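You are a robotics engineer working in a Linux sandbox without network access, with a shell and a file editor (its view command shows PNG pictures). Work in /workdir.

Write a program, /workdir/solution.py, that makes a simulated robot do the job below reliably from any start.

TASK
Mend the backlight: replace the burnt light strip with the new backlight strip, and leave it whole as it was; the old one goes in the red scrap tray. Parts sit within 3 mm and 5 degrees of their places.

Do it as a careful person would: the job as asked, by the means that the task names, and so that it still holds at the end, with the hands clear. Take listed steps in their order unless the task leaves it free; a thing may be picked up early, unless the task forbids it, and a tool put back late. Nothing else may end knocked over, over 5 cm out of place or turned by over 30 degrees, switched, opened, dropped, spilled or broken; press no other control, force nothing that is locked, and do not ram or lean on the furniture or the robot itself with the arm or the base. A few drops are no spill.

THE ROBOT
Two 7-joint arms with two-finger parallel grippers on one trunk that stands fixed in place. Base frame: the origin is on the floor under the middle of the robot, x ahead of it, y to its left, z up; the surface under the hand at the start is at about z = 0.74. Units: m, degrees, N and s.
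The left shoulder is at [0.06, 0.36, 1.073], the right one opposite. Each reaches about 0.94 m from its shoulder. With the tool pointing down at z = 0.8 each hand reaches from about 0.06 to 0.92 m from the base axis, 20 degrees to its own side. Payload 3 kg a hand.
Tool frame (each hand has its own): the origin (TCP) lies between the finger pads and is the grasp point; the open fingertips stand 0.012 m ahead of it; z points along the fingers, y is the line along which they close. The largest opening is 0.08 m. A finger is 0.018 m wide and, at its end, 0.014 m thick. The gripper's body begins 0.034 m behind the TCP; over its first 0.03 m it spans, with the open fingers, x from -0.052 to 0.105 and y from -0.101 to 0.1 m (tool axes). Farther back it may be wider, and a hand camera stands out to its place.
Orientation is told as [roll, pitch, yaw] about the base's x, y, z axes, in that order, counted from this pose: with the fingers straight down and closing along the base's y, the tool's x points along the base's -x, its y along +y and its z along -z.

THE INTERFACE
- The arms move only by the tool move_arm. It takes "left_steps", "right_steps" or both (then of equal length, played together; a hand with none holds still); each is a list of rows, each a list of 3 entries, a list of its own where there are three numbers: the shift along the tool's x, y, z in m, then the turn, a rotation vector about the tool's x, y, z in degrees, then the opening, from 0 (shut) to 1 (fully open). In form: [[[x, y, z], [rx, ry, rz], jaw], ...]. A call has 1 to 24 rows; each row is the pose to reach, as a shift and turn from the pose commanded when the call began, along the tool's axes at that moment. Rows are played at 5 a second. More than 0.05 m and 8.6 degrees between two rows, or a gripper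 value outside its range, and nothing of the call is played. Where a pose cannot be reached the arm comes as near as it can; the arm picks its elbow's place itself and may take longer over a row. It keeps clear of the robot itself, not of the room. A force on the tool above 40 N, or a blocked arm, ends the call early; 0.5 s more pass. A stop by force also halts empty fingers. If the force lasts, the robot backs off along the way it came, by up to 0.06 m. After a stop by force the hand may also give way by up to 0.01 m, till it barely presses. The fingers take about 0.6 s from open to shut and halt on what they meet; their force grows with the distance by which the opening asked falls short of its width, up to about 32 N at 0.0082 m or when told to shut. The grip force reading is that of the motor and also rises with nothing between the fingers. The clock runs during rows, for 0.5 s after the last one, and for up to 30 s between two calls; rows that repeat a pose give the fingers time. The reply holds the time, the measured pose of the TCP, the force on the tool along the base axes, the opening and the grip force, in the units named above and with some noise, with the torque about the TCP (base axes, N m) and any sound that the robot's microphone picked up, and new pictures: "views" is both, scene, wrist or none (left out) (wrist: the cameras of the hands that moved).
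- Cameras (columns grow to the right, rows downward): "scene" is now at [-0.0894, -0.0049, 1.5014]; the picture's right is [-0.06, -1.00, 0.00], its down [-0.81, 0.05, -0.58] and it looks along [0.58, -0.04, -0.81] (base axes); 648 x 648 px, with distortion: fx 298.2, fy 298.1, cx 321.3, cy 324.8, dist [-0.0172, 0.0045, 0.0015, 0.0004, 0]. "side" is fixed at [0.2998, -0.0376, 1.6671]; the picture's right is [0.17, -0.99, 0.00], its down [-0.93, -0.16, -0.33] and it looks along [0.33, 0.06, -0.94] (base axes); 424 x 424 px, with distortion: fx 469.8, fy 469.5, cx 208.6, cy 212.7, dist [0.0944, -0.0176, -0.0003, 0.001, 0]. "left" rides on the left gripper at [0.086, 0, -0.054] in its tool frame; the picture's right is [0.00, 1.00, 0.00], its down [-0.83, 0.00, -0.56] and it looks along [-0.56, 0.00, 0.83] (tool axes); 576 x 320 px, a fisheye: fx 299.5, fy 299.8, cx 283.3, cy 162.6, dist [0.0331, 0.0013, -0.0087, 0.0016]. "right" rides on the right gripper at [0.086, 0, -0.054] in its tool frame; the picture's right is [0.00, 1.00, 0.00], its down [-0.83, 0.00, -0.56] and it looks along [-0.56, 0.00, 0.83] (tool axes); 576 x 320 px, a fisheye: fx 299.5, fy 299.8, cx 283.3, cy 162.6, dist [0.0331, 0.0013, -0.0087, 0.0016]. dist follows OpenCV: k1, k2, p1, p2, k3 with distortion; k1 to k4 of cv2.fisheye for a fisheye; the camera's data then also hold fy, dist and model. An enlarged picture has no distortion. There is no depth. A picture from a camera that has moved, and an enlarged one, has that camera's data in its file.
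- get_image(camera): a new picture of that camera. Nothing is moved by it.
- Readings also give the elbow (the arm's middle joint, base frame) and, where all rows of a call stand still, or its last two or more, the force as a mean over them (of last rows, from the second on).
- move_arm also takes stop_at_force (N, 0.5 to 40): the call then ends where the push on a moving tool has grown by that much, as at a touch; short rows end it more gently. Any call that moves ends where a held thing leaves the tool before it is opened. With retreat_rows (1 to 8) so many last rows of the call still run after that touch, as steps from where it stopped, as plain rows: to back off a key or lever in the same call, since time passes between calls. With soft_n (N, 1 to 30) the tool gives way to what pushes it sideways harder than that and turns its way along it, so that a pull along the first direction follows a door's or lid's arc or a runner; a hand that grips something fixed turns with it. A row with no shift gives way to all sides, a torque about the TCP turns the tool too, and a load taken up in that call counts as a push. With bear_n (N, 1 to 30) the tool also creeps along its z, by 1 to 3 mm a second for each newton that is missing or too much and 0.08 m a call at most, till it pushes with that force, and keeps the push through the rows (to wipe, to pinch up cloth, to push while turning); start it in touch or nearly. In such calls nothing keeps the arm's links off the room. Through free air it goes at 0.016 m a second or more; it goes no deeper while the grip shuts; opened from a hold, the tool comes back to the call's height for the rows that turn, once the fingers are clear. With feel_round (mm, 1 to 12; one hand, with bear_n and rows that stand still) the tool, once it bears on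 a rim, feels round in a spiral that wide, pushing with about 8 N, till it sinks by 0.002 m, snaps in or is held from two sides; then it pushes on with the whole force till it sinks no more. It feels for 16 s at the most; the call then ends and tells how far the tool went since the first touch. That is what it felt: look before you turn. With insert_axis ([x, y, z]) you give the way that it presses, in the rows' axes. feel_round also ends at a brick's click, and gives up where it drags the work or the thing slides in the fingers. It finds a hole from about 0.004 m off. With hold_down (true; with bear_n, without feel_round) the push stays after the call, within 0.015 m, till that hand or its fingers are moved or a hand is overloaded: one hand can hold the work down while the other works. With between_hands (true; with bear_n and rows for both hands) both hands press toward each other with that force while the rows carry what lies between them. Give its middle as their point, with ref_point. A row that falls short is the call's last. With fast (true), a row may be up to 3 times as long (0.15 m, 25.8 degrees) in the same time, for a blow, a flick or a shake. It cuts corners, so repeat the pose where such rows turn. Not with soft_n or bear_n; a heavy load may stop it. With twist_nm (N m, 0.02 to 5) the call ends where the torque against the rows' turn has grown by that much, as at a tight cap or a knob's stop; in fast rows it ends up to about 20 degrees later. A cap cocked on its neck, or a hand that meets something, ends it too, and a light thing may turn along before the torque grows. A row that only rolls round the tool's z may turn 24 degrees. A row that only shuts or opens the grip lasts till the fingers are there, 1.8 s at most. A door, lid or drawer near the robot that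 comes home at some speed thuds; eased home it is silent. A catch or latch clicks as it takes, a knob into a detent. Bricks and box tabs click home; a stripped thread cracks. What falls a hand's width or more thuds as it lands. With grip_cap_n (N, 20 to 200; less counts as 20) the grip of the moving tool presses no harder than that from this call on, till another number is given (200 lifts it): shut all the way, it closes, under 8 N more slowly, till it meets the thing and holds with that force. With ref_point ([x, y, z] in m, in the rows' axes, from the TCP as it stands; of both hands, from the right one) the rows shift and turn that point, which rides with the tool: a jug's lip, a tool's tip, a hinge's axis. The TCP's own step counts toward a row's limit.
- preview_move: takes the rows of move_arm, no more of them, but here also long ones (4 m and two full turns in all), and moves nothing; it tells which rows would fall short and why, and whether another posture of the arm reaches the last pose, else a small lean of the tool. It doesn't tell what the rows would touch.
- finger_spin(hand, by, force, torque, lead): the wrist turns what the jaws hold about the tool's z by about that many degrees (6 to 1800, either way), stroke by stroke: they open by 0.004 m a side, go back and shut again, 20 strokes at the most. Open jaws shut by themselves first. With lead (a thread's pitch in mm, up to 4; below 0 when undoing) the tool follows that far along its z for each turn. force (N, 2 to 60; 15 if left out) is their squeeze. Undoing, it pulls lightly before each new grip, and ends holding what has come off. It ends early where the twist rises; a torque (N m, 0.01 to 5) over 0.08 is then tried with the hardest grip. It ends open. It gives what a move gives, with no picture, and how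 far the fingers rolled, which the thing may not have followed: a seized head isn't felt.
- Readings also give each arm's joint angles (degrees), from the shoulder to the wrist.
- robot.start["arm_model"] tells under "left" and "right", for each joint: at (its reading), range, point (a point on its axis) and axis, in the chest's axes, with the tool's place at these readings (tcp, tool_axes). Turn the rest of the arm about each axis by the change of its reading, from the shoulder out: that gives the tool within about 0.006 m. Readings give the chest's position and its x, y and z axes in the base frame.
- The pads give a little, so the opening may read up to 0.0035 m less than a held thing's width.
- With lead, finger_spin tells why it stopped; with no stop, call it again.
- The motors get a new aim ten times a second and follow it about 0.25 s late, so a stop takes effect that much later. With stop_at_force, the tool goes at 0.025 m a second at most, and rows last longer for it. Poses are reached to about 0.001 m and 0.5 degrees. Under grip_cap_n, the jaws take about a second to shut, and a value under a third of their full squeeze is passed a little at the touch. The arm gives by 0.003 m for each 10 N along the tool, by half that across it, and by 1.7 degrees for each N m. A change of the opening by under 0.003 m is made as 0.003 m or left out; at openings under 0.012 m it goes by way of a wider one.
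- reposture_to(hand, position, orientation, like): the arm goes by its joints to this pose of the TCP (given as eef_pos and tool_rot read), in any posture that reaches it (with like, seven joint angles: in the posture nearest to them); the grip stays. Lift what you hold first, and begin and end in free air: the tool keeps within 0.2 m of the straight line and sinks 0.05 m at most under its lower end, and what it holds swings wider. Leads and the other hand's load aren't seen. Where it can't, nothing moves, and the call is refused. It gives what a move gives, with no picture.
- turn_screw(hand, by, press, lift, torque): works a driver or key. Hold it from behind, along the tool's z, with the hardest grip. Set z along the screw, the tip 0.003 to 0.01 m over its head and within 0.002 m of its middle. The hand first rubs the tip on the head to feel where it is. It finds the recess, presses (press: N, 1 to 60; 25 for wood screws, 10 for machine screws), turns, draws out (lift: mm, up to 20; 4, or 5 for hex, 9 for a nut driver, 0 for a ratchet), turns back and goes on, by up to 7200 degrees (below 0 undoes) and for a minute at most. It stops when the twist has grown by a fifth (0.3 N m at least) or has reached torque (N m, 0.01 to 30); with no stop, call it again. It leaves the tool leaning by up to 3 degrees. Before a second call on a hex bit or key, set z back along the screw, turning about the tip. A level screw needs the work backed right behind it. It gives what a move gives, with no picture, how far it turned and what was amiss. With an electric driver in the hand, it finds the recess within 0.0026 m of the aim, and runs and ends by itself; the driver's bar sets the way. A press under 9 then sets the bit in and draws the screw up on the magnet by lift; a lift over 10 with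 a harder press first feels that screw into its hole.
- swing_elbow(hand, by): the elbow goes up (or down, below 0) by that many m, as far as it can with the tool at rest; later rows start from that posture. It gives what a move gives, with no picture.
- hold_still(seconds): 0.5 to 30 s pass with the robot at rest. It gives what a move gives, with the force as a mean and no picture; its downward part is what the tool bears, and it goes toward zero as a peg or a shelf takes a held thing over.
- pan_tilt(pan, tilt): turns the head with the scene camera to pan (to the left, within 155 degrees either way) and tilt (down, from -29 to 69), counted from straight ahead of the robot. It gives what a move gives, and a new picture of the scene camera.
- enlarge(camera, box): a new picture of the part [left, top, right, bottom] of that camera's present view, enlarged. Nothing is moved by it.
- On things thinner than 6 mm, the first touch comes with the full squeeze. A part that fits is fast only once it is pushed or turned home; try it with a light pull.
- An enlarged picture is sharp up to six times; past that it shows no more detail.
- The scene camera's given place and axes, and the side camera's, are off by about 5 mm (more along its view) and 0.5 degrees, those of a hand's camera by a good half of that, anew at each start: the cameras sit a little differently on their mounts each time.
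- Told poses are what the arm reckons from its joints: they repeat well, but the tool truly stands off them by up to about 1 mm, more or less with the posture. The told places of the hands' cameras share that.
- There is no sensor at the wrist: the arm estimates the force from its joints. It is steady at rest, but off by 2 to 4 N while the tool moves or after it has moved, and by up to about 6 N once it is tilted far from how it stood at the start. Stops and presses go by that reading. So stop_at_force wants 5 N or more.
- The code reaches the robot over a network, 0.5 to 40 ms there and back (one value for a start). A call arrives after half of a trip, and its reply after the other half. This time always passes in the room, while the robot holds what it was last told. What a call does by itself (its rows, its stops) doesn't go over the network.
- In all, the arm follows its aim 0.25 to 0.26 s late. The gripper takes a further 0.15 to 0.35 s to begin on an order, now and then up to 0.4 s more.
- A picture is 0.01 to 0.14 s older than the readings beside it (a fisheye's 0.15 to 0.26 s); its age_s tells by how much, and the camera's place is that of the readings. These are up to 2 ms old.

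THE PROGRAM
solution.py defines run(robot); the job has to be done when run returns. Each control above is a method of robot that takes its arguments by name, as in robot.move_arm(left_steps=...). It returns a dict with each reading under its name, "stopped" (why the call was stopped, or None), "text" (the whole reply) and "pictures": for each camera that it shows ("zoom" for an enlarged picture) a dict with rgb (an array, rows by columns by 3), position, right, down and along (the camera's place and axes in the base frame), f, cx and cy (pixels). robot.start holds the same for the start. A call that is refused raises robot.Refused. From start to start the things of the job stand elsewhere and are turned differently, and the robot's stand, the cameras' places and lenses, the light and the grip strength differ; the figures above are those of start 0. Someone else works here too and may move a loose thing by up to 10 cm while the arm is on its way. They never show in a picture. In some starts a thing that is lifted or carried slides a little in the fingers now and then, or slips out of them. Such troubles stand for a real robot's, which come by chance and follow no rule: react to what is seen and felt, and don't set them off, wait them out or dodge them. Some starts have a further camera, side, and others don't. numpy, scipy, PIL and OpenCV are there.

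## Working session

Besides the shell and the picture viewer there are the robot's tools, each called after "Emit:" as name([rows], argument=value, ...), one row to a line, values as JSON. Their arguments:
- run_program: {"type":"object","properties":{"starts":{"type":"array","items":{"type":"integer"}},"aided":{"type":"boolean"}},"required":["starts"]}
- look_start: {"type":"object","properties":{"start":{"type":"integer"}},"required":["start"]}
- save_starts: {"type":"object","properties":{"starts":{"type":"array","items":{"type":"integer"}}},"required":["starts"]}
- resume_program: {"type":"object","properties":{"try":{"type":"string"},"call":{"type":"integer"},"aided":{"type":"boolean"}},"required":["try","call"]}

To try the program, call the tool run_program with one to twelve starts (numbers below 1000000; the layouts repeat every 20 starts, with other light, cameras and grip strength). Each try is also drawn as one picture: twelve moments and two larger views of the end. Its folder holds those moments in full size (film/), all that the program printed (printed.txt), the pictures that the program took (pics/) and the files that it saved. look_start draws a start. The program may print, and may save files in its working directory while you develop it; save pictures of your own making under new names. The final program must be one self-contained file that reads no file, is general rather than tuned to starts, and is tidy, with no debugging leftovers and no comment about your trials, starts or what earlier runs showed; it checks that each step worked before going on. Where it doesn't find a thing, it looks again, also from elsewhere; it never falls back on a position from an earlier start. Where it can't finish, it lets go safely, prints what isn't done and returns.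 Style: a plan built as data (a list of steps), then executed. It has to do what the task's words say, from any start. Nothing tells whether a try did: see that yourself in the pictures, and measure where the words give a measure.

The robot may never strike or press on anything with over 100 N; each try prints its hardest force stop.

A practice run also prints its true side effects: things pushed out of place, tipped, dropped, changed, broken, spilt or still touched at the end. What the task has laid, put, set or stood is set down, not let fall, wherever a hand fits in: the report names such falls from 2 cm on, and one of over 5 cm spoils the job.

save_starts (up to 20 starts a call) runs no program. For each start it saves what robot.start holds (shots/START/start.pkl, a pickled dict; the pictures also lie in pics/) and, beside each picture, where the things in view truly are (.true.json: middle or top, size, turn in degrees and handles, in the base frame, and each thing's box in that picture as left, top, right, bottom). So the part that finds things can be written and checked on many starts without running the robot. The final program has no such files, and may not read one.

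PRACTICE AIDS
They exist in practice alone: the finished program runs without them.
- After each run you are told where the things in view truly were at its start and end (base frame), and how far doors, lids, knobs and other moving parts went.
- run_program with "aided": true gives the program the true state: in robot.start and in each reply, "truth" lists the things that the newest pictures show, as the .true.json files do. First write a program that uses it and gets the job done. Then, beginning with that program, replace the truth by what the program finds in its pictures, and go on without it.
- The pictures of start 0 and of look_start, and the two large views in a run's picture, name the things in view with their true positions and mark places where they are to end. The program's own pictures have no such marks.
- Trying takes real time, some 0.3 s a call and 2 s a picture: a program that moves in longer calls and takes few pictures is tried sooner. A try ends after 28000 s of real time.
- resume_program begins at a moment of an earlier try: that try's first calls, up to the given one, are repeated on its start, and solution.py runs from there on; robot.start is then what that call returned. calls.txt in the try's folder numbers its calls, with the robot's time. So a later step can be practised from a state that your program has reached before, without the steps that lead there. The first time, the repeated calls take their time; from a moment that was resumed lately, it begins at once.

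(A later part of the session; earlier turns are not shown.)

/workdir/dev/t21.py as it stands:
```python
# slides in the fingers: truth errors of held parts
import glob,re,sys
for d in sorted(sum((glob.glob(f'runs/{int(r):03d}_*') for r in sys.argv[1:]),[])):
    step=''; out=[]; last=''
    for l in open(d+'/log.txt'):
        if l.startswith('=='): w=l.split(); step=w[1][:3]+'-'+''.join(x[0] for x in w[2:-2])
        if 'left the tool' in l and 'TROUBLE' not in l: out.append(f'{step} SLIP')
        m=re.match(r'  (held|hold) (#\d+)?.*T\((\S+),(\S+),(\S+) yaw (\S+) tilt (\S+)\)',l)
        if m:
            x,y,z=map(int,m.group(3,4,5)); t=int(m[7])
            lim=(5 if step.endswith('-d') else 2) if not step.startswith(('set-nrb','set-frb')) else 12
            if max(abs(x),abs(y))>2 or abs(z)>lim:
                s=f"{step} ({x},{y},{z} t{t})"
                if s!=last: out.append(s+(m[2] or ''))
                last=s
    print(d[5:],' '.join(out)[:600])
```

Emit:
run_program(starts=[21,22,23,24,25,26,27,28,29,30,17,1], aided=true)

```text
start 21: the program ran to its end; ended at 767 s after 594 calls; force stops 1, the hardest at 40 N; side effects: none; picture: runs/029_start21/film.png
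truly, at the start (base frame, m): new backlight strip middle [0.567, 0.135, 0.763], turned 0.0 degrees; framed diffuser middle [0.597, -0.09, 0.782], turned -90.0 degrees; long rim bar middle [0.506, -0.09, 0.786], turned -90.0 degrees; long rim bar middle [0.688, -0.09, 0.786], turned -90.0 degrees; short rim bar middle [0.597, 0.061, 0.786], turned -90.0 degrees; short rim bar middle [0.597, -0.241, 0.786], turned -90.0 degrees; backlight scrap top [0.602, 0.211, 0.752], turned 88.0 degrees; red scrap tray middle [0.602, 0.211, 0.759], turned 88.0 degrees; yellow cloth middle [0.77, 0.484, 0.76], its own corners [[0.677, 0.554, 0.741], [0.712, 0.452, 0.741], [0.832, 0.389, 0.741], [0.763, 0.57, 0.758]], 22% lying open; repair board middle [0.567, -0.12, 0.749], turned -90.0 degrees; backlight pan middle [0.597, -0.09, 0.768], turned -90.0 degrees
truly, at the end (base frame, m): new backlight strip middle [0.599, -0.09, 0.762], turned -90.0 degrees; framed diffuser middle [0.598, -0.09, 0.782], turned -90.0 degrees; long rim bar middle [0.507, -0.09, 0.786], turned -90.0 degrees; long rim bar middle [0.69, -0.09, 0.786], turned -90.0 degrees; short rim bar middle [0.598, 0.061, 0.786], turned -90.0 degrees; short rim bar middle [0.599, -0.241, 0.786], turned -90.0 degrees; burnt light strip middle [0.602, 0.209, 0.757], turned -2.0 degrees; backlight scrap top [0.602, 0.21, 0.752], turned 88.0 degrees; red scrap tray middle [0.602, 0.21, 0.759], turned 88.0 degrees; white lead plug middle [0.696, -0.643, 0.752], turned 0.0 degrees; repair board middle [0.567, -0.12, 0.749], turned -90.0 degrees; grey lead plug middle [0.684, -0.703, 0.752], turned -2.0 degrees; yellow cloth middle [0.77, 0.484, 0.76], its own corners [[0.677, 0.554, 0.741], [0.712, 0.452, 0.741],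 [0.832, 0.389, 0.741], [0.763, 0.57, 0.758]], 22% lying open; backlight pan middle [0.599, -0.09, 0.768], turned -90.0 degrees; lead board middle [0.79, -0.698, 0.744], turned -90.0 degrees; grey lead middle [0.79, -0.703, 0.751]

start 22: the program ran to its end; ended at 855 s after 647 calls; force stops 1, the hardest at 40 N; side effects: none; picture: runs/029_start22/film.png
truly, at the start (base frame, m): new backlight strip middle [0.467, 0.185, 0.763], turned 0.0 degrees; framed diffuser middle [0.497, -0.04, 0.782], turned -90.0 degrees; long rim bar middle [0.406, -0.04, 0.786], turned -90.0 degrees; long rim bar middle [0.588, -0.04, 0.786], turned -90.0 degrees; short rim bar middle [0.497, 0.111, 0.786], turned -90.0 degrees; short rim bar middle [0.497, -0.191, 0.786], turned -90.0 degrees; backlight scrap top [0.467, 0.295, 0.752], turned -90.0 degrees; red scrap tray middle [0.467, 0.295, 0.759], turned -90.0 degrees; leaflet middle [0.756, -0.128, 0.873], turned -88.0 degrees; backlight pan middle [0.497, -0.04, 0.768], turned -90.0 degrees; repair board middle [0.467, -0.07, 0.749], turned -90.0 degrees; yellow cloth middle [0.67, 0.534, 0.76], its own corners [[0.577, 0.603, 0.741], [0.612, 0.502, 0.741], [0.733, 0.439, 0.741], [0.663, 0.62, 0.758]], 22% lying open
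truly, at the end (base frame, m): backlight strip middle [0.443, -0.041, 0.762], turned -90.0 degrees; backlight strip middle [0.553, -0.042, 0.762], turned -90.0 degrees; new backlight strip middle [0.498, -0.041, 0.762], turned -90.0 degrees; framed diffuser middle [0.523, -0.041, 0.79], turned -90.0 degrees; blue support pin middle [0.444, 0.037, 0.767], turned -90.0 degrees; blue support pin middle [0.499, 0.037, 0.767], turned -49.0 degrees; blue support pin middle [0.498, -0.067, 0.767], turned -91.0 degrees; blue support pin middle [0.554, 0.037, 0.767], turned -90.0 degrees; long rim bar middle [0.354, -0.18, 0.754], turned -89.0 degrees; long rim bar middle [0.315, -0.071, 0.754], turned -90.0 degrees; short rim bar middle [0.352, 0.05, 0.754], turned 180.0 degrees; short rim bar middle [0.393, -0.43, 0.754], turned 0.0 degrees; burnt light strip middle [0.468, 0.293, 0.757], turned 0.0 degrees; backlight scrap top [0.467, 0.295, 0.752], turned -90.0 degrees; red scrap tray middle [0.467, 0.295, 0.759], turned -90.0 degrees; backlight pan middle [0.498, -0.041, 0.768], turned -90.0 degrees
Could not put in the far rim bar: the pan is not where it was.
Could not put in the far rim bar: the pan cannot be measured.
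Could not put in the far rim bar: the pan is not where it was.
Could not put in the far rim bar: the pan cannot be measured.
Could not put in the far rim bar: the pan cannot be measured.
Could not put in the far rim bar: the pan cannot be measured.
Could not put in the far rim bar: the pan cannot be measured.
Could not put in the far rim bar: the pan cannot be measured.
Not done: put in the far rim bar; put in the near rim bar; put in the left rim bar; put in the right rim bar; look the backlight over

start 23: the program ran to its end; ended at 977 s after 814 calls; force stops 4, the hardest at 46 N; side effects: none; picture: runs/029_start23/film.png
truly, at the start (base frame, m): new backlight strip middle [0.617, 0.135, 0.763], turned 0.0 degrees; framed diffuser middle [0.647, -0.09, 0.782], turned -90.0 degrees; long rim bar middle [0.556, -0.09, 0.786], turned -90.0 degrees; long rim bar middle [0.738, -0.09, 0.786], turned -90.0 degrees; short rim bar middle [0.647, 0.061, 0.786], turned -90.0 degrees; short rim bar middle [0.647, -0.241, 0.786], turned -90.0 degrees; backlight scrap top [0.617, 0.245, 0.752], turned -90.0 degrees; repair board middle [0.617, -0.12, 0.749], turned -90.0 degrees; red scrap tray middle [0.617, 0.245, 0.759], turned -90.0 degrees; backlight pan middle [0.647, -0.09, 0.768], turned -90.0 degrees
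truly, at the end (base frame, m): new backlight strip middle [0.653, -0.089, 0.762], turned -90.0 degrees; framed diffuser middle [0.653, -0.089, 0.782], turned -89.0 degrees; long rim bar middle [0.561, -0.09, 0.786], turned -90.0 degrees; long rim bar middle [0.744, -0.088, 0.786], turned -89.0 degrees; short rim bar middle [0.652, 0.062, 0.786], turned -90.0 degrees; short rim bar middle [0.654, -0.24, 0.786], turned -90.0 degrees; burnt light strip middle [0.619, 0.244, 0.757], turned 0.0 degrees; backlight scrap top [0.617, 0.244, 0.752], turned -90.0 degrees; red scrap tray middle [0.617, 0.244, 0.759], turned -90.0 degrees; white lead plug middle [0.746, -0.643, 0.752], turned 0.0 degrees; repair board middle [0.618, -0.12, 0.749], turned -90.0 degrees; grey lead plug middle [0.733, -0.703, 0.752], turned -2.0 degrees; yellow cloth middle [0.82, 0.484, 0.76], its own corners [[0.727, 0.553, 0.741], [0.762, 0.452, 0.741], [0.883, 0.389, 0.741], [0.813, 0.57, 0.758]], 22% lying open; backlight pan middle [0.653, -0.089, 0.768], turned -90.0 degrees; white lead middle [0.84, -0.643, 0.751]; leaflet middle [0.918, -0.211, 0.873], turned -89.0 degrees
Could not put in the left support pin: the left support pin is not where it was.
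Could not put in the near rim bar: the near rim bar does not go into its seat.

start 24: the program ran to its end; ended at 813 s after 642 calls; force stops 1, the hardest at 40 N; side effects: none; picture: runs/029_start24/film.png
truly, at the start (base frame, m): new backlight strip middle [0.517, 0.085, 0.763], turned 0.0 degrees; framed diffuser middle [0.547, -0.14, 0.782], turned -90.0 degrees; long rim bar middle [0.456, -0.14, 0.786], turned -90.0 degrees; long rim bar middle [0.638, -0.14, 0.786], turned -90.0 degrees; short rim bar middle [0.547, 0.011, 0.786], turned -90.0 degrees; short rim bar middle [0.547, -0.291, 0.786], turned -90.0 degrees; backlight scrap top [0.517, 0.195, 0.752], turned -90.0 degrees; red scrap tray middle [0.517, 0.195, 0.759], turned -90.0 degrees; backlight pan middle [0.547, -0.14, 0.768], turned -90.0 degrees; repair board middle [0.517, -0.17, 0.749], turned -90.0 degrees; yellow cloth middle [0.72, 0.434, 0.76], its own corners [[0.627, 0.504, 0.741], [0.662, 0.402, 0.741], [0.782, 0.339, 0.741], [0.713, 0.52, 0.758]], 22% lying open; leaflet middle [0.824, -0.093, 0.873], turned -90.0 degrees
truly, at the end (base frame, m): new backlight strip middle [0.548, -0.141, 0.762], turned -90.0 degrees; framed diffuser middle [0.548, -0.141, 0.782], turned -90.0 degrees; long rim bar middle [0.456, -0.141, 0.786], turned -90.0 degrees; long rim bar middle [0.639, -0.141, 0.786], turned -90.0 degrees; short rim bar middle [0.548, 0.01, 0.786], turned -90.0 degrees; short rim bar middle [0.547, -0.293, 0.786], turned -90.0 degrees; burnt light strip middle [0.517, 0.194, 0.757], turned 0.0 degrees; backlight scrap top [0.517, 0.196, 0.752], turned -90.0 degrees; red scrap tray middle [0.517, 0.196, 0.759], turned -90.0 degrees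; white lead plug middle [0.646, -0.693, 0.752], turned 0.0 degrees; repair board middle [0.517, -0.17, 0.749], turned -90.0 degrees; grey lead plug middle [0.634, -0.753, 0.752], turned -2.0 degrees; yellow cloth middle [0.72, 0.434, 0.76], its own corners [[0.627, 0.504, 0.741], [0.662, 0.402, 0.741], [0.782, 0.339, 0.741], [0.713, 0.52, 0.758]], 22% lying open; backlight pan middle [0.548, -0.141, 0.768], turned -90.0 degrees; blue lead plug middle [0.604, -0.808, 0.752], turned -4.0 degrees; lead board middle [0.74, -0.748, 0.744], turned -90.0 degrees
Could not put in the left rim bar: the left rim bar is not where it was.

start 25: the program ran to its end; ended at 767 s after 587 calls; force stops 2, the hardest at 40 N; side effects: none; picture: runs/029_start25/film.png
truly, at the start (base frame, m): new backlight strip middle [0.517, 0.085, 0.763], turned 0.0 degrees; framed diffuser middle [0.547, -0.14, 0.782], turned -90.0 degrees; long rim bar middle [0.456, -0.14, 0.786], turned -90.0 degrees; long rim bar middle [0.638, -0.14, 0.786], turned -90.0 degrees; short rim bar middle [0.547, 0.011, 0.786], turned -90.0 degrees; short rim bar middle [0.547, -0.291, 0.786], turned -90.0 degrees; backlight scrap top [0.517, 0.195, 0.752], turned -90.0 degrees; red scrap tray middle [0.517, 0.195, 0.759], turned -90.0 degrees; backlight pan middle [0.547, -0.14, 0.768], turned -90.0 degrees; repair board middle [0.517, -0.17, 0.749], turned -90.0 degrees; yellow cloth middle [0.72, 0.434, 0.76], its own corners [[0.627, 0.504, 0.741], [0.662, 0.402, 0.741], [0.782, 0.339, 0.741], [0.713, 0.52, 0.758]], 22% lying open; leaflet middle [0.811, -0.156, 0.873], turned -90.0 degrees
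truly, at the end (base frame, m): new backlight strip middle [0.549, -0.143, 0.762], turned -90.0 degrees; framed diffuser middle [0.549, -0.143, 0.782], turned -90.0 degrees; long rim bar middle [0.458, -0.142, 0.786], turned -90.0 degrees; long rim bar middle [0.64, -0.143, 0.786], turned -90.0 degrees; short rim bar middle [0.55, 0.008, 0.786], turned -90.0 degrees; short rim bar middle [0.548, -0.294, 0.786], turned -90.0 degrees; burnt light strip middle [0.519, 0.194, 0.757], turned 0.0 degrees; backlight scrap top [0.517, 0.195, 0.752], turned -90.0 degrees; red scrap tray middle [0.517, 0.195, 0.759], turned -90.0 degrees; white lead plug middle [0.646, -0.693, 0.752], turned 0.0 degrees; repair board middle [0.517, -0.17, 0.749], turned -90.0 degrees; grey lead plug middle [0.634, -0.753, 0.752], turned -2.0 degrees; yellow cloth middle [0.72, 0.434, 0.76], its own corners [[0.627, 0.504, 0.741], [0.662, 0.402, 0.741], [0.782, 0.339, 0.741], [0.713, 0.52, 0.758]], 22% lying open; backlight pan middle [0.549, -0.143, 0.768], turned -90.0 degrees; blue lead plug middle [0.604, -0.808, 0.752], turned -4.0 degrees; lead board middle [0.74, -0.748, 0.744], turned -90.0 degrees

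start 26: the program ran to its end; ended at 746 s after 589 calls; force stops 2, the hardest at 41 N; side effects: none; picture: runs/029_start26/film.png
truly, at the start (base frame, m): new backlight strip middle [0.467, 0.185, 0.763], turned 0.0 degrees; framed diffuser middle [0.497, -0.04, 0.782], turned -90.0 degrees; long rim bar middle [0.406, -0.04, 0.786], turned -90.0 degrees; long rim bar middle [0.588, -0.04, 0.786], turned -90.0 degrees; short rim bar middle [0.497, 0.111, 0.786], turned -90.0 degrees; short rim bar middle [0.497, -0.191, 0.786], turned -90.0 degrees; backlight scrap top [0.467, 0.295, 0.752], turned -90.0 degrees; red scrap tray middle [0.467, 0.295, 0.759], turned -90.0 degrees; leaflet middle [0.791, -0.083, 0.873], turned -86.0 degrees; backlight pan middle [0.497, -0.04, 0.768], turned -90.0 degrees; yellow cloth middle [0.67, 0.534, 0.76], its own corners [[0.577, 0.603, 0.741], [0.612, 0.502, 0.741], [0.733, 0.439, 0.741], [0.663, 0.62, 0.758]], 22% lying open; repair board middle [0.467, -0.07, 0.749], turned -90.0 degrees; white lead plug middle [0.596, -0.593, 0.752], turned 0.0 degrees; white lead middle [0.69, -0.593, 0.751]
truly, at the end (base frame, m): new backlight strip middle [0.497, -0.039, 0.762], turned -90.0 degrees; framed diffuser middle [0.498, -0.039, 0.782], turned -90.0 degrees; long rim bar middle [0.406, -0.039, 0.786], turned -90.0 degrees; long rim bar middle [0.589, -0.039, 0.786], turned -90.0 degrees; short rim bar middle [0.497, 0.112, 0.786], turned -90.0 degrees; short rim bar middle [0.498, -0.19, 0.786], turned -90.0 degrees; burnt light strip middle [0.468, 0.294, 0.757], turned 0.0 degrees; backlight scrap top [0.467, 0.295, 0.752], turned -90.0 degrees; red scrap tray middle [0.467, 0.295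, 0.759], turned -90.0 degrees; white lead plug middle [0.596, -0.593, 0.752], turned 0.0 degrees; repair board middle [0.467, -0.07, 0.749], turned -90.0 degrees; grey lead plug middle [0.583, -0.653, 0.752], turned -2.0 degrees; backlight pan middle [0.497, -0.039, 0.768], turned -90.0 degrees; yellow cloth middle [0.67, 0.534, 0.76], its own corners [[0.577, 0.603, 0.741], [0.612, 0.502, 0.741], [0.733, 0.439, 0.741], [0.663, 0.62, 0.758]], 22% lying open; blue lead plug middle [0.553, -0.708, 0.752], turned -4.0 degrees; lead board middle [0.69, -0.648, 0.744], turned -90.0 degrees

start 27: the program ran to its end; ended at 1067 s after 911 calls; force stops 1, the hardest at 40 N; side effects: none; picture: runs/029_start27/film.png
truly, at the start (base frame, m): new backlight strip middle [0.517, 0.135, 0.763], turned 0.0 degrees; framed diffuser middle [0.547, -0.09, 0.782], turned -90.0 degrees; long rim bar middle [0.456, -0.09, 0.786], turned -90.0 degrees; long rim bar middle [0.638, -0.09, 0.786], turned -90.0 degrees; short rim bar middle [0.547, 0.061, 0.786], turned -90.0 degrees; short rim bar middle [0.547, -0.241, 0.786], turned -90.0 degrees; backlight scrap top [0.517, 0.245, 0.752], turned -90.0 degrees; red scrap tray middle [0.517, 0.245, 0.759], turned -90.0 degrees; repair board middle [0.517, -0.12, 0.749], turned -90.0 degrees; backlight pan middle [0.547, -0.09, 0.768], turned -90.0 degrees; yellow cloth middle [0.72, 0.484, 0.76], its own corners [[0.627, 0.554, 0.741], [0.662, 0.452, 0.741], [0.782, 0.389, 0.741], [0.713, 0.57, 0.758]], 22% lying open; leaflet middle [0.839, -0.03, 0.873], turned -95.0 degrees
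truly, at the end (base frame, m): backlight strip middle [0.493, -0.089, 0.762], turned -90.0 degrees; backlight strip middle [0.603, -0.09, 0.762], turned -90.0 degrees; new backlight strip middle [0.548, -0.089, 0.762], turned -90.0 degrees; framed diffuser middle [0.586, -0.407, 0.755], turned -90.0 degrees; blue support pin middle [0.493, -0.011, 0.767], turned -90.0 degrees; blue support pin middle [0.493, -0.115, 0.767], turned -90.0 degrees; blue support pin middle [0.365, 0.07, 0.756], turned -90.0 degrees; blue support pin middle [0.449, -0.319, 0.754], turned -180.0 degrees; blue support pin middle [0.603, -0.011, 0.767], turned -90.0 degrees; blue support pin middle [0.603, -0.115, 0.767], turned -90.0 degrees; long rim bar middle [0.403, -0.23, 0.754], turned -90.0 degrees; long rim bar middle [0.365, -0.12, 0.754], turned -90.0 degrees; short rim bar middle [0.403, 0.0, 0.754], turned 180.0 degrees; short rim bar middle [0.441, -0.48, 0.754], turned 0.0 degrees; burnt light strip middle [0.518, 0.244, 0.757], turned 0.0 degrees; backlight scrap top [0.517, 0.245, 0.752], turned -90.0 degrees
Could not put in the right support pin: stopped in row 4 (right hand): the held thing left the tool; the commanded pose is now the measured one.
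Could not put in the right support pin: the right support pin does not go into its seat.
Could not put in the right support pin: the right support pin does not go into its seat.
Could not put in the right support pin: the right support pin does not go into its seat.
Could not put in the right support pin: the right support pin does not go into its seat.
Could not put in the right support pin: the right support pin does not go into its seat.
Could not put in the right support pin: the right support pin does not go into its seat.
Could not put in the right support pin: the right support pin does not go into its seat.
Not done: put in the right support pin; put in the left support pin; put in the diffuser; put in the far rim bar; put in the near rim bar; put in the left rim bar; put in the right rim bar; look the backlight over

start 28: the program ran to its end; ended at 771 s after 605 calls; force stops 1, the hardest at 41 N; side effects: none; picture: runs/029_start28/film.png
truly, at the start (base frame, m): new backlight strip middle [0.517, 0.085, 0.763], turned 0.0 degrees; framed diffuser middle [0.547, -0.14, 0.782], turned -90.0 degrees; long rim bar middle [0.456, -0.14, 0.786], turned -90.0 degrees; long rim bar middle [0.638, -0.14, 0.786], turned -90.0 degrees; short rim bar middle [0.547, 0.011, 0.786], turned -90.0 degrees; short rim bar middle [0.547, -0.291, 0.786], turned -90.0 degrees; backlight scrap top [0.517, 0.195, 0.752], turned -90.0 degrees; red scrap tray middle [0.517, 0.195, 0.759], turned -90.0 degrees; yellow cloth middle [0.72, 0.434, 0.76], its own corners [[0.627, 0.504, 0.741], [0.662, 0.402, 0.741], [0.782, 0.339, 0.741], [0.713, 0.52, 0.758]], 22% lying open; repair board middle [0.517, -0.17, 0.749], turned -90.0 degrees; backlight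 pan middle [0.547, -0.14, 0.768], turned -90.0 degrees; leaflet middle [0.835, -0.169, 0.873], turned -99.0 degrees; white lead plug middle [0.646, -0.693, 0.752], turned 0.0 degrees
truly, at the end (base frame, m): new backlight strip middle [0.548, -0.141, 0.762], turned -90.0 degrees; framed diffuser middle [0.548, -0.141, 0.782], turned -90.0 degrees; long rim bar middle [0.456, -0.14, 0.786], turned -90.0 degrees; long rim bar middle [0.639, -0.142, 0.786], turned -90.0 degrees; short rim bar middle [0.549, 0.01, 0.786], turned -90.0 degrees; short rim bar middle [0.546, -0.292, 0.786], turned -90.0 degrees; burnt light strip middle [0.518, 0.193, 0.757], turned 0.0 degrees; backlight scrap top [0.517, 0.195, 0.752], turned -90.0 degrees; red scrap tray middle [0.517, 0.195, 0.759], turned -90.0 degrees; white lead plug middle [0.646, -0.693, 0.752], turned 0.0 degrees; repair board middle [0.517, -0.17, 0.749], turned -90.0 degrees; grey lead plug middle [0.634, -0.753, 0.752], turned -2.0 degrees; yellow cloth middle [0.72, 0.434, 0.76], its own corners [[0.627, 0.504, 0.741], [0.662, 0.402, 0.741], [0.782, 0.339, 0.741], [0.713, 0.52, 0.758]], 22% lying open; backlight pan middle [0.548, -0.141, 0.768], turned -90.0 degrees; blue lead plug middle [0.604, -0.808, 0.752], turned -4.0 degrees; lead board middle [0.74, -0.748, 0.744], turned -90.0 degrees

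start 29: the program ran to its end; ended at 868 s after 668 calls; force stops 4, the hardest at 46 N; side effects: none; picture: runs/029_start29/film.png
truly, at the start (base frame, m): new backlight strip middle [0.517, 0.135, 0.763], turned 0.0 degrees; framed diffuser middle [0.547, -0.09, 0.782], turned -90.0 degrees; long rim bar middle [0.456, -0.09, 0.786], turned -90.0 degrees; long rim bar middle [0.638, -0.09, 0.786], turned -90.0 degrees; short rim bar middle [0.547, 0.061, 0.786], turned -90.0 degrees; short rim bar middle [0.547, -0.241, 0.786], turned -90.0 degrees; backlight scrap top [0.517, 0.245, 0.752], turned -90.0 degrees; backlight pan middle [0.547, -0.09, 0.768], turned -90.0 degrees; repair board middle [0.517, -0.12, 0.749], turned -90.0 degrees; red scrap tray middle [0.517, 0.245, 0.759], turned -90.0 degrees; leaflet middle [0.842, -0.119, 0.873], turned -88.0 degrees; yellow cloth middle [0.72, 0.484, 0.76], its own corners [[0.627, 0.554, 0.741], [0.662, 0.452, 0.741], [0.782, 0.389, 0.741], [0.713, 0.57, 0.758]], 22% lying open
truly, at the end (base frame, m): new backlight strip middle [0.55, -0.088, 0.762], turned -90.0 degrees; framed diffuser middle [0.55, -0.088, 0.782], turned -90.0 degrees; long rim bar middle [0.459, -0.088, 0.786], turned -90.0 degrees; long rim bar middle [0.641, -0.088, 0.786], turned -90.0 degrees; short rim bar middle [0.55, 0.063, 0.786], turned -90.0 degrees; short rim bar middle [0.55, -0.24, 0.786], turned -90.0 degrees; burnt light strip middle [0.516, 0.243, 0.757], turned 0.0 degrees; backlight scrap top [0.517, 0.246, 0.752], turned -90.0 degrees; red scrap tray middle [0.517, 0.246, 0.759], turned -90.0 degrees; white lead plug middle [0.646, -0.643, 0.752], turned 0.0 degrees; repair board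 middle [0.517, -0.12, 0.749], turned -90.0 degrees; grey lead plug middle [0.634, -0.703, 0.752], turned -2.0 degrees; backlight pan middle [0.55, -0.088, 0.768], turned -90.0 degrees; white lead middle [0.74, -0.643, 0.751]; yellow cloth middle [0.72, 0.484, 0.76], its own corners [[0.627, 0.554, 0.741], [0.662, 0.452, 0.741], [0.782, 0.389, 0.741], [0.713, 0.57, 0.758]], 22% lying open; lead board middle [0.74, -0.698, 0.744], turned -90.0 degrees
Could not put in the left rim bar: the left rim bar is not where it was.
Could not put in the left rim bar: the left rim bar had to be slid clear first.
Could not put in the left rim bar: the left rim bar had to be slid clear first.

start 30: the program ran to its end; ended at 774 s after 601 calls; force stops 1, the hardest at 40 N; side effects: none; picture: runs/029_start30/film.png
truly, at the start (base frame, m): new backlight strip middle [0.517, 0.135, 0.763], turned 0.0 degrees; framed diffuser middle [0.547, -0.09, 0.782], turned -90.0 degrees; long rim bar middle [0.456, -0.09, 0.786], turned -90.0 degrees; long rim bar middle [0.638, -0.09, 0.786], turned -90.0 degrees; short rim bar middle [0.547, 0.061, 0.786], turned -90.0 degrees; short rim bar middle [0.547, -0.241, 0.786], turned -90.0 degrees; backlight scrap top [0.517, 0.245, 0.752], turned -90.0 degrees; red scrap tray middle [0.517, 0.245, 0.759], turned -90.0 degrees; repair board middle [0.517, -0.12, 0.749], turned -90.0 degrees; backlight pan middle [0.547, -0.09, 0.768], turned -90.0 degrees; yellow cloth middle [0.72, 0.484, 0.76], its own corners [[0.627, 0.553, 0.741], [0.662, 0.452, 0.741], [0.783, 0.389, 0.741], [0.713, 0.57, 0.758]], 22% lying open; leaflet middle [0.812, -0.171, 0.873], turned -86.0 degrees
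truly, at the end (base frame, m): new backlight strip middle [0.548, -0.092, 0.762], turned -90.0 degrees; framed diffuser middle [0.548, -0.092, 0.782], turned -90.0 degrees; long rim bar middle [0.456, -0.092, 0.786], turned -90.0 degrees; long rim bar middle [0.639, -0.091, 0.786], turned -90.0 degrees; short rim bar middle [0.547, 0.06, 0.786], turned -90.0 degrees; short rim bar middle [0.548, -0.243, 0.786], turned -90.0 degrees; burnt light strip middle [0.518, 0.243, 0.757], turned 0.0 degrees; backlight scrap top [0.517, 0.245, 0.752], turned -90.0 degrees; red scrap tray middle [0.517, 0.245, 0.759], turned -90.0 degrees; white lead plug middle [0.646, -0.643, 0.752], turned 0.0 degrees; repair board middle [0.517, -0.12, 0.749], turned -90.0 degrees; grey lead plug middle [0.633, -0.703, 0.752], turned -2.0 degrees; yellow cloth middle [0.72, 0.484, 0.76], its own corners [[0.627, 0.553, 0.741], [0.662, 0.452, 0.741], [0.783, 0.389, 0.741], [0.713, 0.57, 0.758]], 22% lying open; backlight pan middle [0.547, -0.092, 0.768], turned -90.0 degrees; leaflet middle [0.812, -0.171, 0.873], turned -86.0 degrees; blue lead plug middle [0.603, -0.758, 0.752], turned -4.0 degrees
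Could not put in the right rim bar: the right rim bar is not where it was.

start 17: the program ran to its end; ended at 871 s after 655 calls; force stops 1, the hardest at 40 N; side effects: none; picture: runs/029_start17/film.png
truly, at the start (base frame, m): new backlight strip middle [0.467, 0.185, 0.763], turned 0.0 degrees; framed diffuser middle [0.497, -0.04, 0.782], turned -90.0 degrees; long rim bar middle [0.406, -0.04, 0.786], turned -90.0 degrees; long rim bar middle [0.588, -0.04, 0.786], turned -90.0 degrees; short rim bar middle [0.497, 0.111, 0.786], turned -90.0 degrees; short rim bar middle [0.497, -0.191, 0.786], turned -90.0 degrees; backlight scrap top [0.467, 0.295, 0.752], turned -90.0 degrees; red scrap tray middle [0.467, 0.295, 0.759], turned -90.0 degrees; leaflet middle [0.773, -0.146, 0.873], turned -83.0 degrees; backlight pan middle [0.497, -0.04, 0.768], turned -90.0 degrees; repair board middle [0.467, -0.07, 0.749], turned -90.0 degrees; yellow cloth middle [0.67, 0.534, 0.76], its own corners [[0.577, 0.604, 0.741], [0.612, 0.502, 0.741], [0.732, 0.439, 0.741], [0.663, 0.62, 0.758]], 22% lying open
truly, at the end (base frame, m): backlight strip middle [0.444, -0.041, 0.762], turned -90.0 degrees; backlight strip middle [0.554, -0.041, 0.762], turned -90.0 degrees; new backlight strip middle [0.498, -0.041, 0.762], turned -90.0 degrees; framed diffuser middle [0.537, -0.041, 0.791], turned -90.0 degrees; blue support pin middle [0.444, 0.037, 0.767], turned -90.0 degrees; blue support pin middle [0.443, -0.067, 0.767], turned -90.0 degrees; blue support pin middle [0.499, 0.037, 0.766], turned -90.0 degrees; blue support pin middle [0.498, -0.067, 0.767], turned -90.0 degrees; blue support pin middle [0.554, 0.037, 0.767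], turned -90.0 degrees; long rim bar middle [0.353, -0.18, 0.754], turned -90.0 degrees; long rim bar middle [0.315, -0.066, 0.754], turned -90.0 degrees; short rim bar middle [0.353, 0.051, 0.754], turned 180.0 degrees; short rim bar middle [0.393, -0.429, 0.754], turned 0.0 degrees; burnt light strip middle [0.468, 0.294, 0.757], turned 0.0 degrees; backlight scrap top [0.467, 0.296, 0.752], turned -90.0 degrees; red scrap tray middle [0.467, 0.296, 0.759], turned -90.0 degrees
Could not put in the far rim bar: the pan is not where it was.
Could not put in the far rim bar: the pan is not where it was.
Could not put in the far rim bar: the pan is not where it was.
Could not put in the far rim bar: the pan is not where it was.
Could not put in the far rim bar: the pan cannot be measured.
Could not put in the far rim bar: the pan cannot be measured.
Could not put in the far rim bar: the pan cannot be measured.
Could not put in the far rim bar: the pan cannot be measured.
Not done: put in the far rim bar; put in the near rim bar; put in the left rim bar; put in the right rim bar; look the backlight over

start 1: the program ran to its end; ended at 768 s after 604 calls; force stops 2, the hardest at 42 N; side effects: none; picture: runs/029_start1/film.png
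truly, at the start (base frame, m): new backlight strip middle [0.567, 0.135, 0.763], turned 0.0 degrees; framed diffuser middle [0.597, -0.09, 0.782], turned -90.0 degrees; long rim bar middle [0.506, -0.09, 0.786], turned -90.0 degrees; long rim bar middle [0.688, -0.09, 0.786], turned -90.0 degrees; short rim bar middle [0.597, 0.061, 0.786], turned -90.0 degrees; short rim bar middle [0.597, -0.241, 0.786], turned -90.0 degrees; backlight scrap top [0.602, 0.211, 0.752], turned 88.0 degrees; red scrap tray middle [0.602, 0.211, 0.759], turned 88.0 degrees; repair board middle [0.567, -0.12, 0.749], turned -90.0 degrees; backlight pan middle [0.597, -0.09, 0.768], turned -90.0 degrees; yellow cloth middle [0.77, 0.484, 0.76], its own corners [[0.677, 0.553, 0.741], [0.712, 0.452, 0.741], [0.833, 0.389, 0.741], [0.763, 0.57, 0.758]], 22% lying open; leaflet middle [0.893, -0.078, 0.873], turned -95.0 degrees
truly, at the end (base frame, m): new backlight strip middle [0.599, -0.091, 0.762], turned -90.0 degrees; framed diffuser middle [0.599, -0.09, 0.782], turned -90.0 degrees; long rim bar middle [0.507, -0.09, 0.786], turned -90.0 degrees; long rim bar middle [0.69, -0.091, 0.786], turned -90.0 degrees; short rim bar middle [0.599, 0.061, 0.786], turned -90.0 degrees; short rim bar middle [0.598, -0.242, 0.786], turned -90.0 degrees; burnt light strip middle [0.602, 0.21, 0.757], turned -2.0 degrees; backlight scrap top [0.602, 0.211, 0.752], turned 88.0 degrees; red scrap tray middle [0.602, 0.211, 0.759], turned 88.0 degrees; white lead plug middle [0.696, -0.643, 0.752], turned 0.0 degrees; repair board middle [0.567, -0.12, 0.749], turned -90.0 degrees; grey lead plug middle [0.683, -0.703, 0.752], turned -2.0 degrees; yellow cloth middle [0.77, 0.484, 0.76],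 its own corners [[0.677, 0.553, 0.741], [0.712, 0.452, 0.741], [0.833, 0.389, 0.741], [0.763, 0.57, 0.758]], 22% lying open; backlight pan middle [0.598, -0.091, 0.768], turned -90.0 degrees; lead board middle [0.79, -0.698, 0.744], turned -90.0 degrees; grey lead middle [0.79, -0.703, 0.751]
```

```bash
cd /workdir; python lg.py 29 | cut -c1-1500; python dev/t21.py 29
```

```text
##### runs/029_start1
 | surve  | calib r | calib l | find_  | -rrb | -lrb | -nrb <#172 40Nl> | -frb | -d | find_  <ROW 0 > | -lsp | -rsp | scrap bs | +ns t-0.1 | +rsp t4.2 | +lsp t2.5 | +d t-0.1 | +frb t2.1 | +nrb t1.5 <#525 40Nr> | +lrb t1.4 | +rrb t1.7 | finis  END 767.7 
##### runs/029_start17
 | surve  | calib r | calib l | find_  | -rrb | -lrb | -nrb | -frb <#191 40Nl> | -d | find_  <ROW 0 > | -lsp | -rsp | scrap bs | +ns t-0.2 | +rsp t0.8 | +lsp t4.0 | +d t1.3 | +frb <pan is not where it was. #469 > <pan is not where it was. #497 > <pan is not where it was. #525 > <pan is not where it was. #559 > <pan cannot be measured. #588 > <pan cannot be measured. #609 > <pan cannot be measured. #630 > <pan cannot be measured. #651 > | give_  <Not done: put in ; put in ; put in ; put in ; look backlight over #654 #654> END 870.9 
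##### runs/029_start21
 | surve  | calib r | calib l | find_  | -rrb | -lrb | -nrb | -frb <#209 40Nl> | -d | find_  <ROW 0 > | -lsp | -rsp | scrap bs | +ns t-0.4 | +rsp t3.3 | +lsp t2.3 | +d t0.1 | +frb t1.5 | +nrb t0.9 | +lrb t1.8 | +rrb t1.8 | finis  END 767.0 
##### runs/029_start22
 | surve  | calib r | calib l | find_  | -rrb | -lrb | -nrb | -frb <#211 40Nr> | -d | find_  <ROW 0 > | -lsp | -rsp | scrap bs | +ns t0.2 | +rsp t2.4 | +lsp t3.9 | +d t1.8 | +frb <pan is not where it was. #475 > <pan cannot be measured. #504 > <pan is not where it was. #530 > <pan cannot be measured. #559 > <pan cannot be measured. #580 > <pan cannot be measured. #601 > <pan cannot be measured. #622 > <pan cannot be measured. #643 > | give_  <Not done: put in ; put in ; put in ; put in ; look backlight over #646 #646> END 855.2 
##### runs/029_start23
 | surve  | calib r | calib l | find_  | -rrb | -lrb | -nrb | -frb <#218 40Nl> | -d | find_  <ROW 0 > | -lsp | -rsp | scrap bs | +ns t-0.4 | +rsp t4.0 | +lsp <is not where it was. #429 > <G [([-147,199,0],0)> <TRUE [-147, 200, 0] h 16 yaw -87.0 tilt 0 > t3.8 | +d t0.2 | +frb t0.1 t1.2 t1.2 | +nrb t0.5 <#621 40Nr> t0.1 t0.7 <#661 40Nr> t0.5 <#682 40Nr> <does not go into its seat. #682 > t1.8 | +lrb t7.2 t1.8 | +rrb t1.7 | finis  END 976.9 
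##### runs/029_start24
 | surve  | calib r | calib l | find_  | -rrb | -lrb | -nrb | -frb <#225 40Nr> | -d | find_  <ROW 0 > | -lsp | -rsp | scrap bs | +ns t0.4 | +rsp t2.9 | +lsp t4.5 | +d t0.3 | +frb t1.9 | +nrb t1.8 | +lrb <ends do not show > <is not where it was. #541 > <G [([-145,119,0],0)> <TRUE [-145, 120, 0] h 12 yaw -180.0 tilt 0 > t2.1 | +rrb t1.5 | finis  END 813.5 
##### runs/029_start25
 | surve  | calib r | calib l | find_  | -rrb | -lrb <#126 40Nr> | -nrb | -frb | -d | find_  <ROW 0 > | -lsp | -rsp <#319 40Nr> | scrap bs | +ns t0.2 | +rsp t-0.9 | +lsp t3.8 | +d t0.7 | +frb t2.0 | +nrb t1.8 | +lrb t1.7 | +rrb t1.6 | finis  END 766.9 
##### runs/029_start26
 | surve  | calib r | calib l | find_  | -rrb | -lrb | -nrb | -frb | -d <#223 40Nr> | find_  <ROW 0 > | -lsp | -rsp | scrap bs | +ns t0.1 | +rsp t0.7 | +lsp t2.0 | +d t-0.0 | +frb t2.0 <#476 40Nr> t1.1 | +nrb t2.5 | +lrb t1.4 | +rrb t1.6 | finis  END 745.8 
##### runs/029_start27
 | surve  | calib r | calib l | find_  | -rrb | -lrb | -nrb <#164 40Nl> | -frb | -d | find_  <ROW 0 > | -lsp | -rsp | scrap bs | +ns t-0.3 | +rsp <#392 left the tool> <stopped in row 4 (right hand): held thing left tool; commanded pose is #392> <G [([1,-15,11],-1)> <TRUE [1, -12, 7] h 17 yaw 179.0 tilt 90 > t5.9 t5.9 t5.9 t5.8 t5.6 <does not go into its seat. #475 > t5.9 t6.0 t5.9 t5.9 t5.9 <does not go into its seat. #545 > t5.6 t5.7 t5.4 t5.4 t5.6 <does not go into its seat. #615 > t5.8 t5.8 t5.9 t5.9 t5.9 <does not go into its seat. #685 > t5.6 t5.7 t5.7 t5.5 t5.7 <does not go into its seat. #755 > t5.8 t5.7 t5.8 t5.8 t5.8 <does not go into its seat. #825 > t6.2 t6.1 t6.0 t5.8 t5.8 <does not go into its seat. #895 > | give_  <Not done: put in ; put in ; put in diffuser; put in ; put in ; put in  #910> END 1066.9
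##### runs/029_start28
 | surve  | calib r | calib l | find_  | -rrb | -lrb | -nrb | -frb | -d | find_  <ROW 0 > | -lsp | -rsp | scrap bs | +ns t0.2 | +rsp t4.3 | +lsp t2.2 | +d t0.1 | +frb t2.1 | +nrb t2.0 <#526 40Nr> | +lrb t3.8 | +rrb t1.4 | finis  END 770.5 
##### runs/029_start29
 | surve  | calib r | calib l | find_  | -rrb <#74 40Nl> | -lrb | -nrb <#165 40Nl> | -frb <#208 40Nl> | -d | find_  <ROW 0 > | -lsp | -rsp | scrap bs | +ns t-0.0 | +rsp t3.2 | +lsp t-0.9 | +d t0.5 | +frb t1.5 <#494 40Nr> | +nrb t1.8 | +lrb <is not where it was. #537 > <G [([-120,106,0],1)> <TRUE [-119, 106, 0] h 12 yaw -179.0 tilt 0 > <DRAG F=9 to [-137, 109, 1] > <had to be slid clear first. #553 > <G [([-134,105,0],1)> <TRUE [-134, 105, 0] h 12 yaw -179.0 tilt 0 > <DRAG F=6 to [-139, 108, 1] > <had to be slid clear first. #569 > <G [([-141,105,0],1)> <TRUE [-141, 105, 0] h 12 yaw -179.0 tilt 0 > t1.9 | +rrb t1.1 | finis  END 867.7 
##### runs/029_start30
 | surve  | calib r | calib l | find_  | -rrb | -lrb <#110 40Nr> | -nrb | -frb | -d | find_  <ROW 0 > | -lsp | -rsp | scrap bs | +ns t-0.4 | +rsp t-0.8 | +lsp t2.9 | +d t0.2 | +frb t1.8 | +nrb t1.4 | +lrb t1.6 | +rrb <is not where it was. #536 > <G [([-36,-372,0],-9)> <TRUE [-35, -372, -1] h 12 yaw -8.0 tilt 0 > t1.7 | finis  END 774.3 
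029_start1 put-nrb (0,2,-3 t1)#511
029_start17 put-frb (1,3,0 t0)#494 put-frb (1,3,-2 t1)#497 put-frb (1,3,-3 t1)#525 put-frb (1,3,-1 t1)#530 put-frb (0,3,0 t0)#556 put-frb (0,3,-1 t1)#559 put-frb (0,3,-2 t1)#564
029_start21 set-rrb (0,1,-3 t1)#93 put-frb (1,3,0 t0)#478 put-nrb (0,3,0 t0)#508
029_start22 set-lrb (0,0,-3 t2)#118
029_start23 put-frb (0,-3,-1 t1)#553 put-frb (1,-3,-1 t1)#576 put-nrb (1,2,-3 t1)#607 put-lrb (1,0,-3 t2)#754
029_start24 set-rrb (0,1,-3 t1)#91 set-frb (1,0,-16 t4)#222 scr-bs (0,0,-3 t1)#352 put-frb (0,-1,-3 t1)#489 put-rrb (1,-1,-3 t2)#620
029_start25 set-rrb (0,0,-3 t2)#93 put-frb (1,-1,-3 t1)#474 put-nrb (1,-1,-3 t1)#503
029_start26 set-lrb (0,0,-3 t1)#117 put-frb (0,3,0 t0)#457 put-frb (1,3,-1 t1)#460
029_start27 set-d (0,-1,-15 t3)#228 put-rsp SLIP put-rsp (0,2,-4 t90)#410 put-rsp (1,2,-4 t90)#413 put-rsp (1,2,-3 t90)#433 put-rsp (0,2,-4 t90)#442 put-rsp (0,2,-3 t90)#454 put-rsp (0,1,-3 t90)#460 put-rsp (1,2,-3 t90)#463 put-rsp (0,2,-3 t90)#469 put-rsp (0,1,-3 t90)#483 put-rsp (0,2,-3 t90)#503 put-rsp (0,1,-3 t90)#521 put-rsp (0,2,-3 t90)#524 put-rsp (-1,2,-3 t90)#576 put-rsp (0,2,-3 t90)#591 put-rsp (0,1,-3 t90)#646 put-rsp (0,2,-3 t90)#652 put-rsp (-1,2,-4 t90)#664 put-rsp (1,1,-3 t90)#670 put-rsp (1,2,-3 t90)#679 put-rsp (0,2,-3 t90)#682 put-rsp (0,1,-3 t90)#716 put-rsp (0,2,-3 t90)#731 put-rsp (0,
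029_start28 
029_start29 set-lrb (-1,0,-3 t2)#127
029_start30 
```

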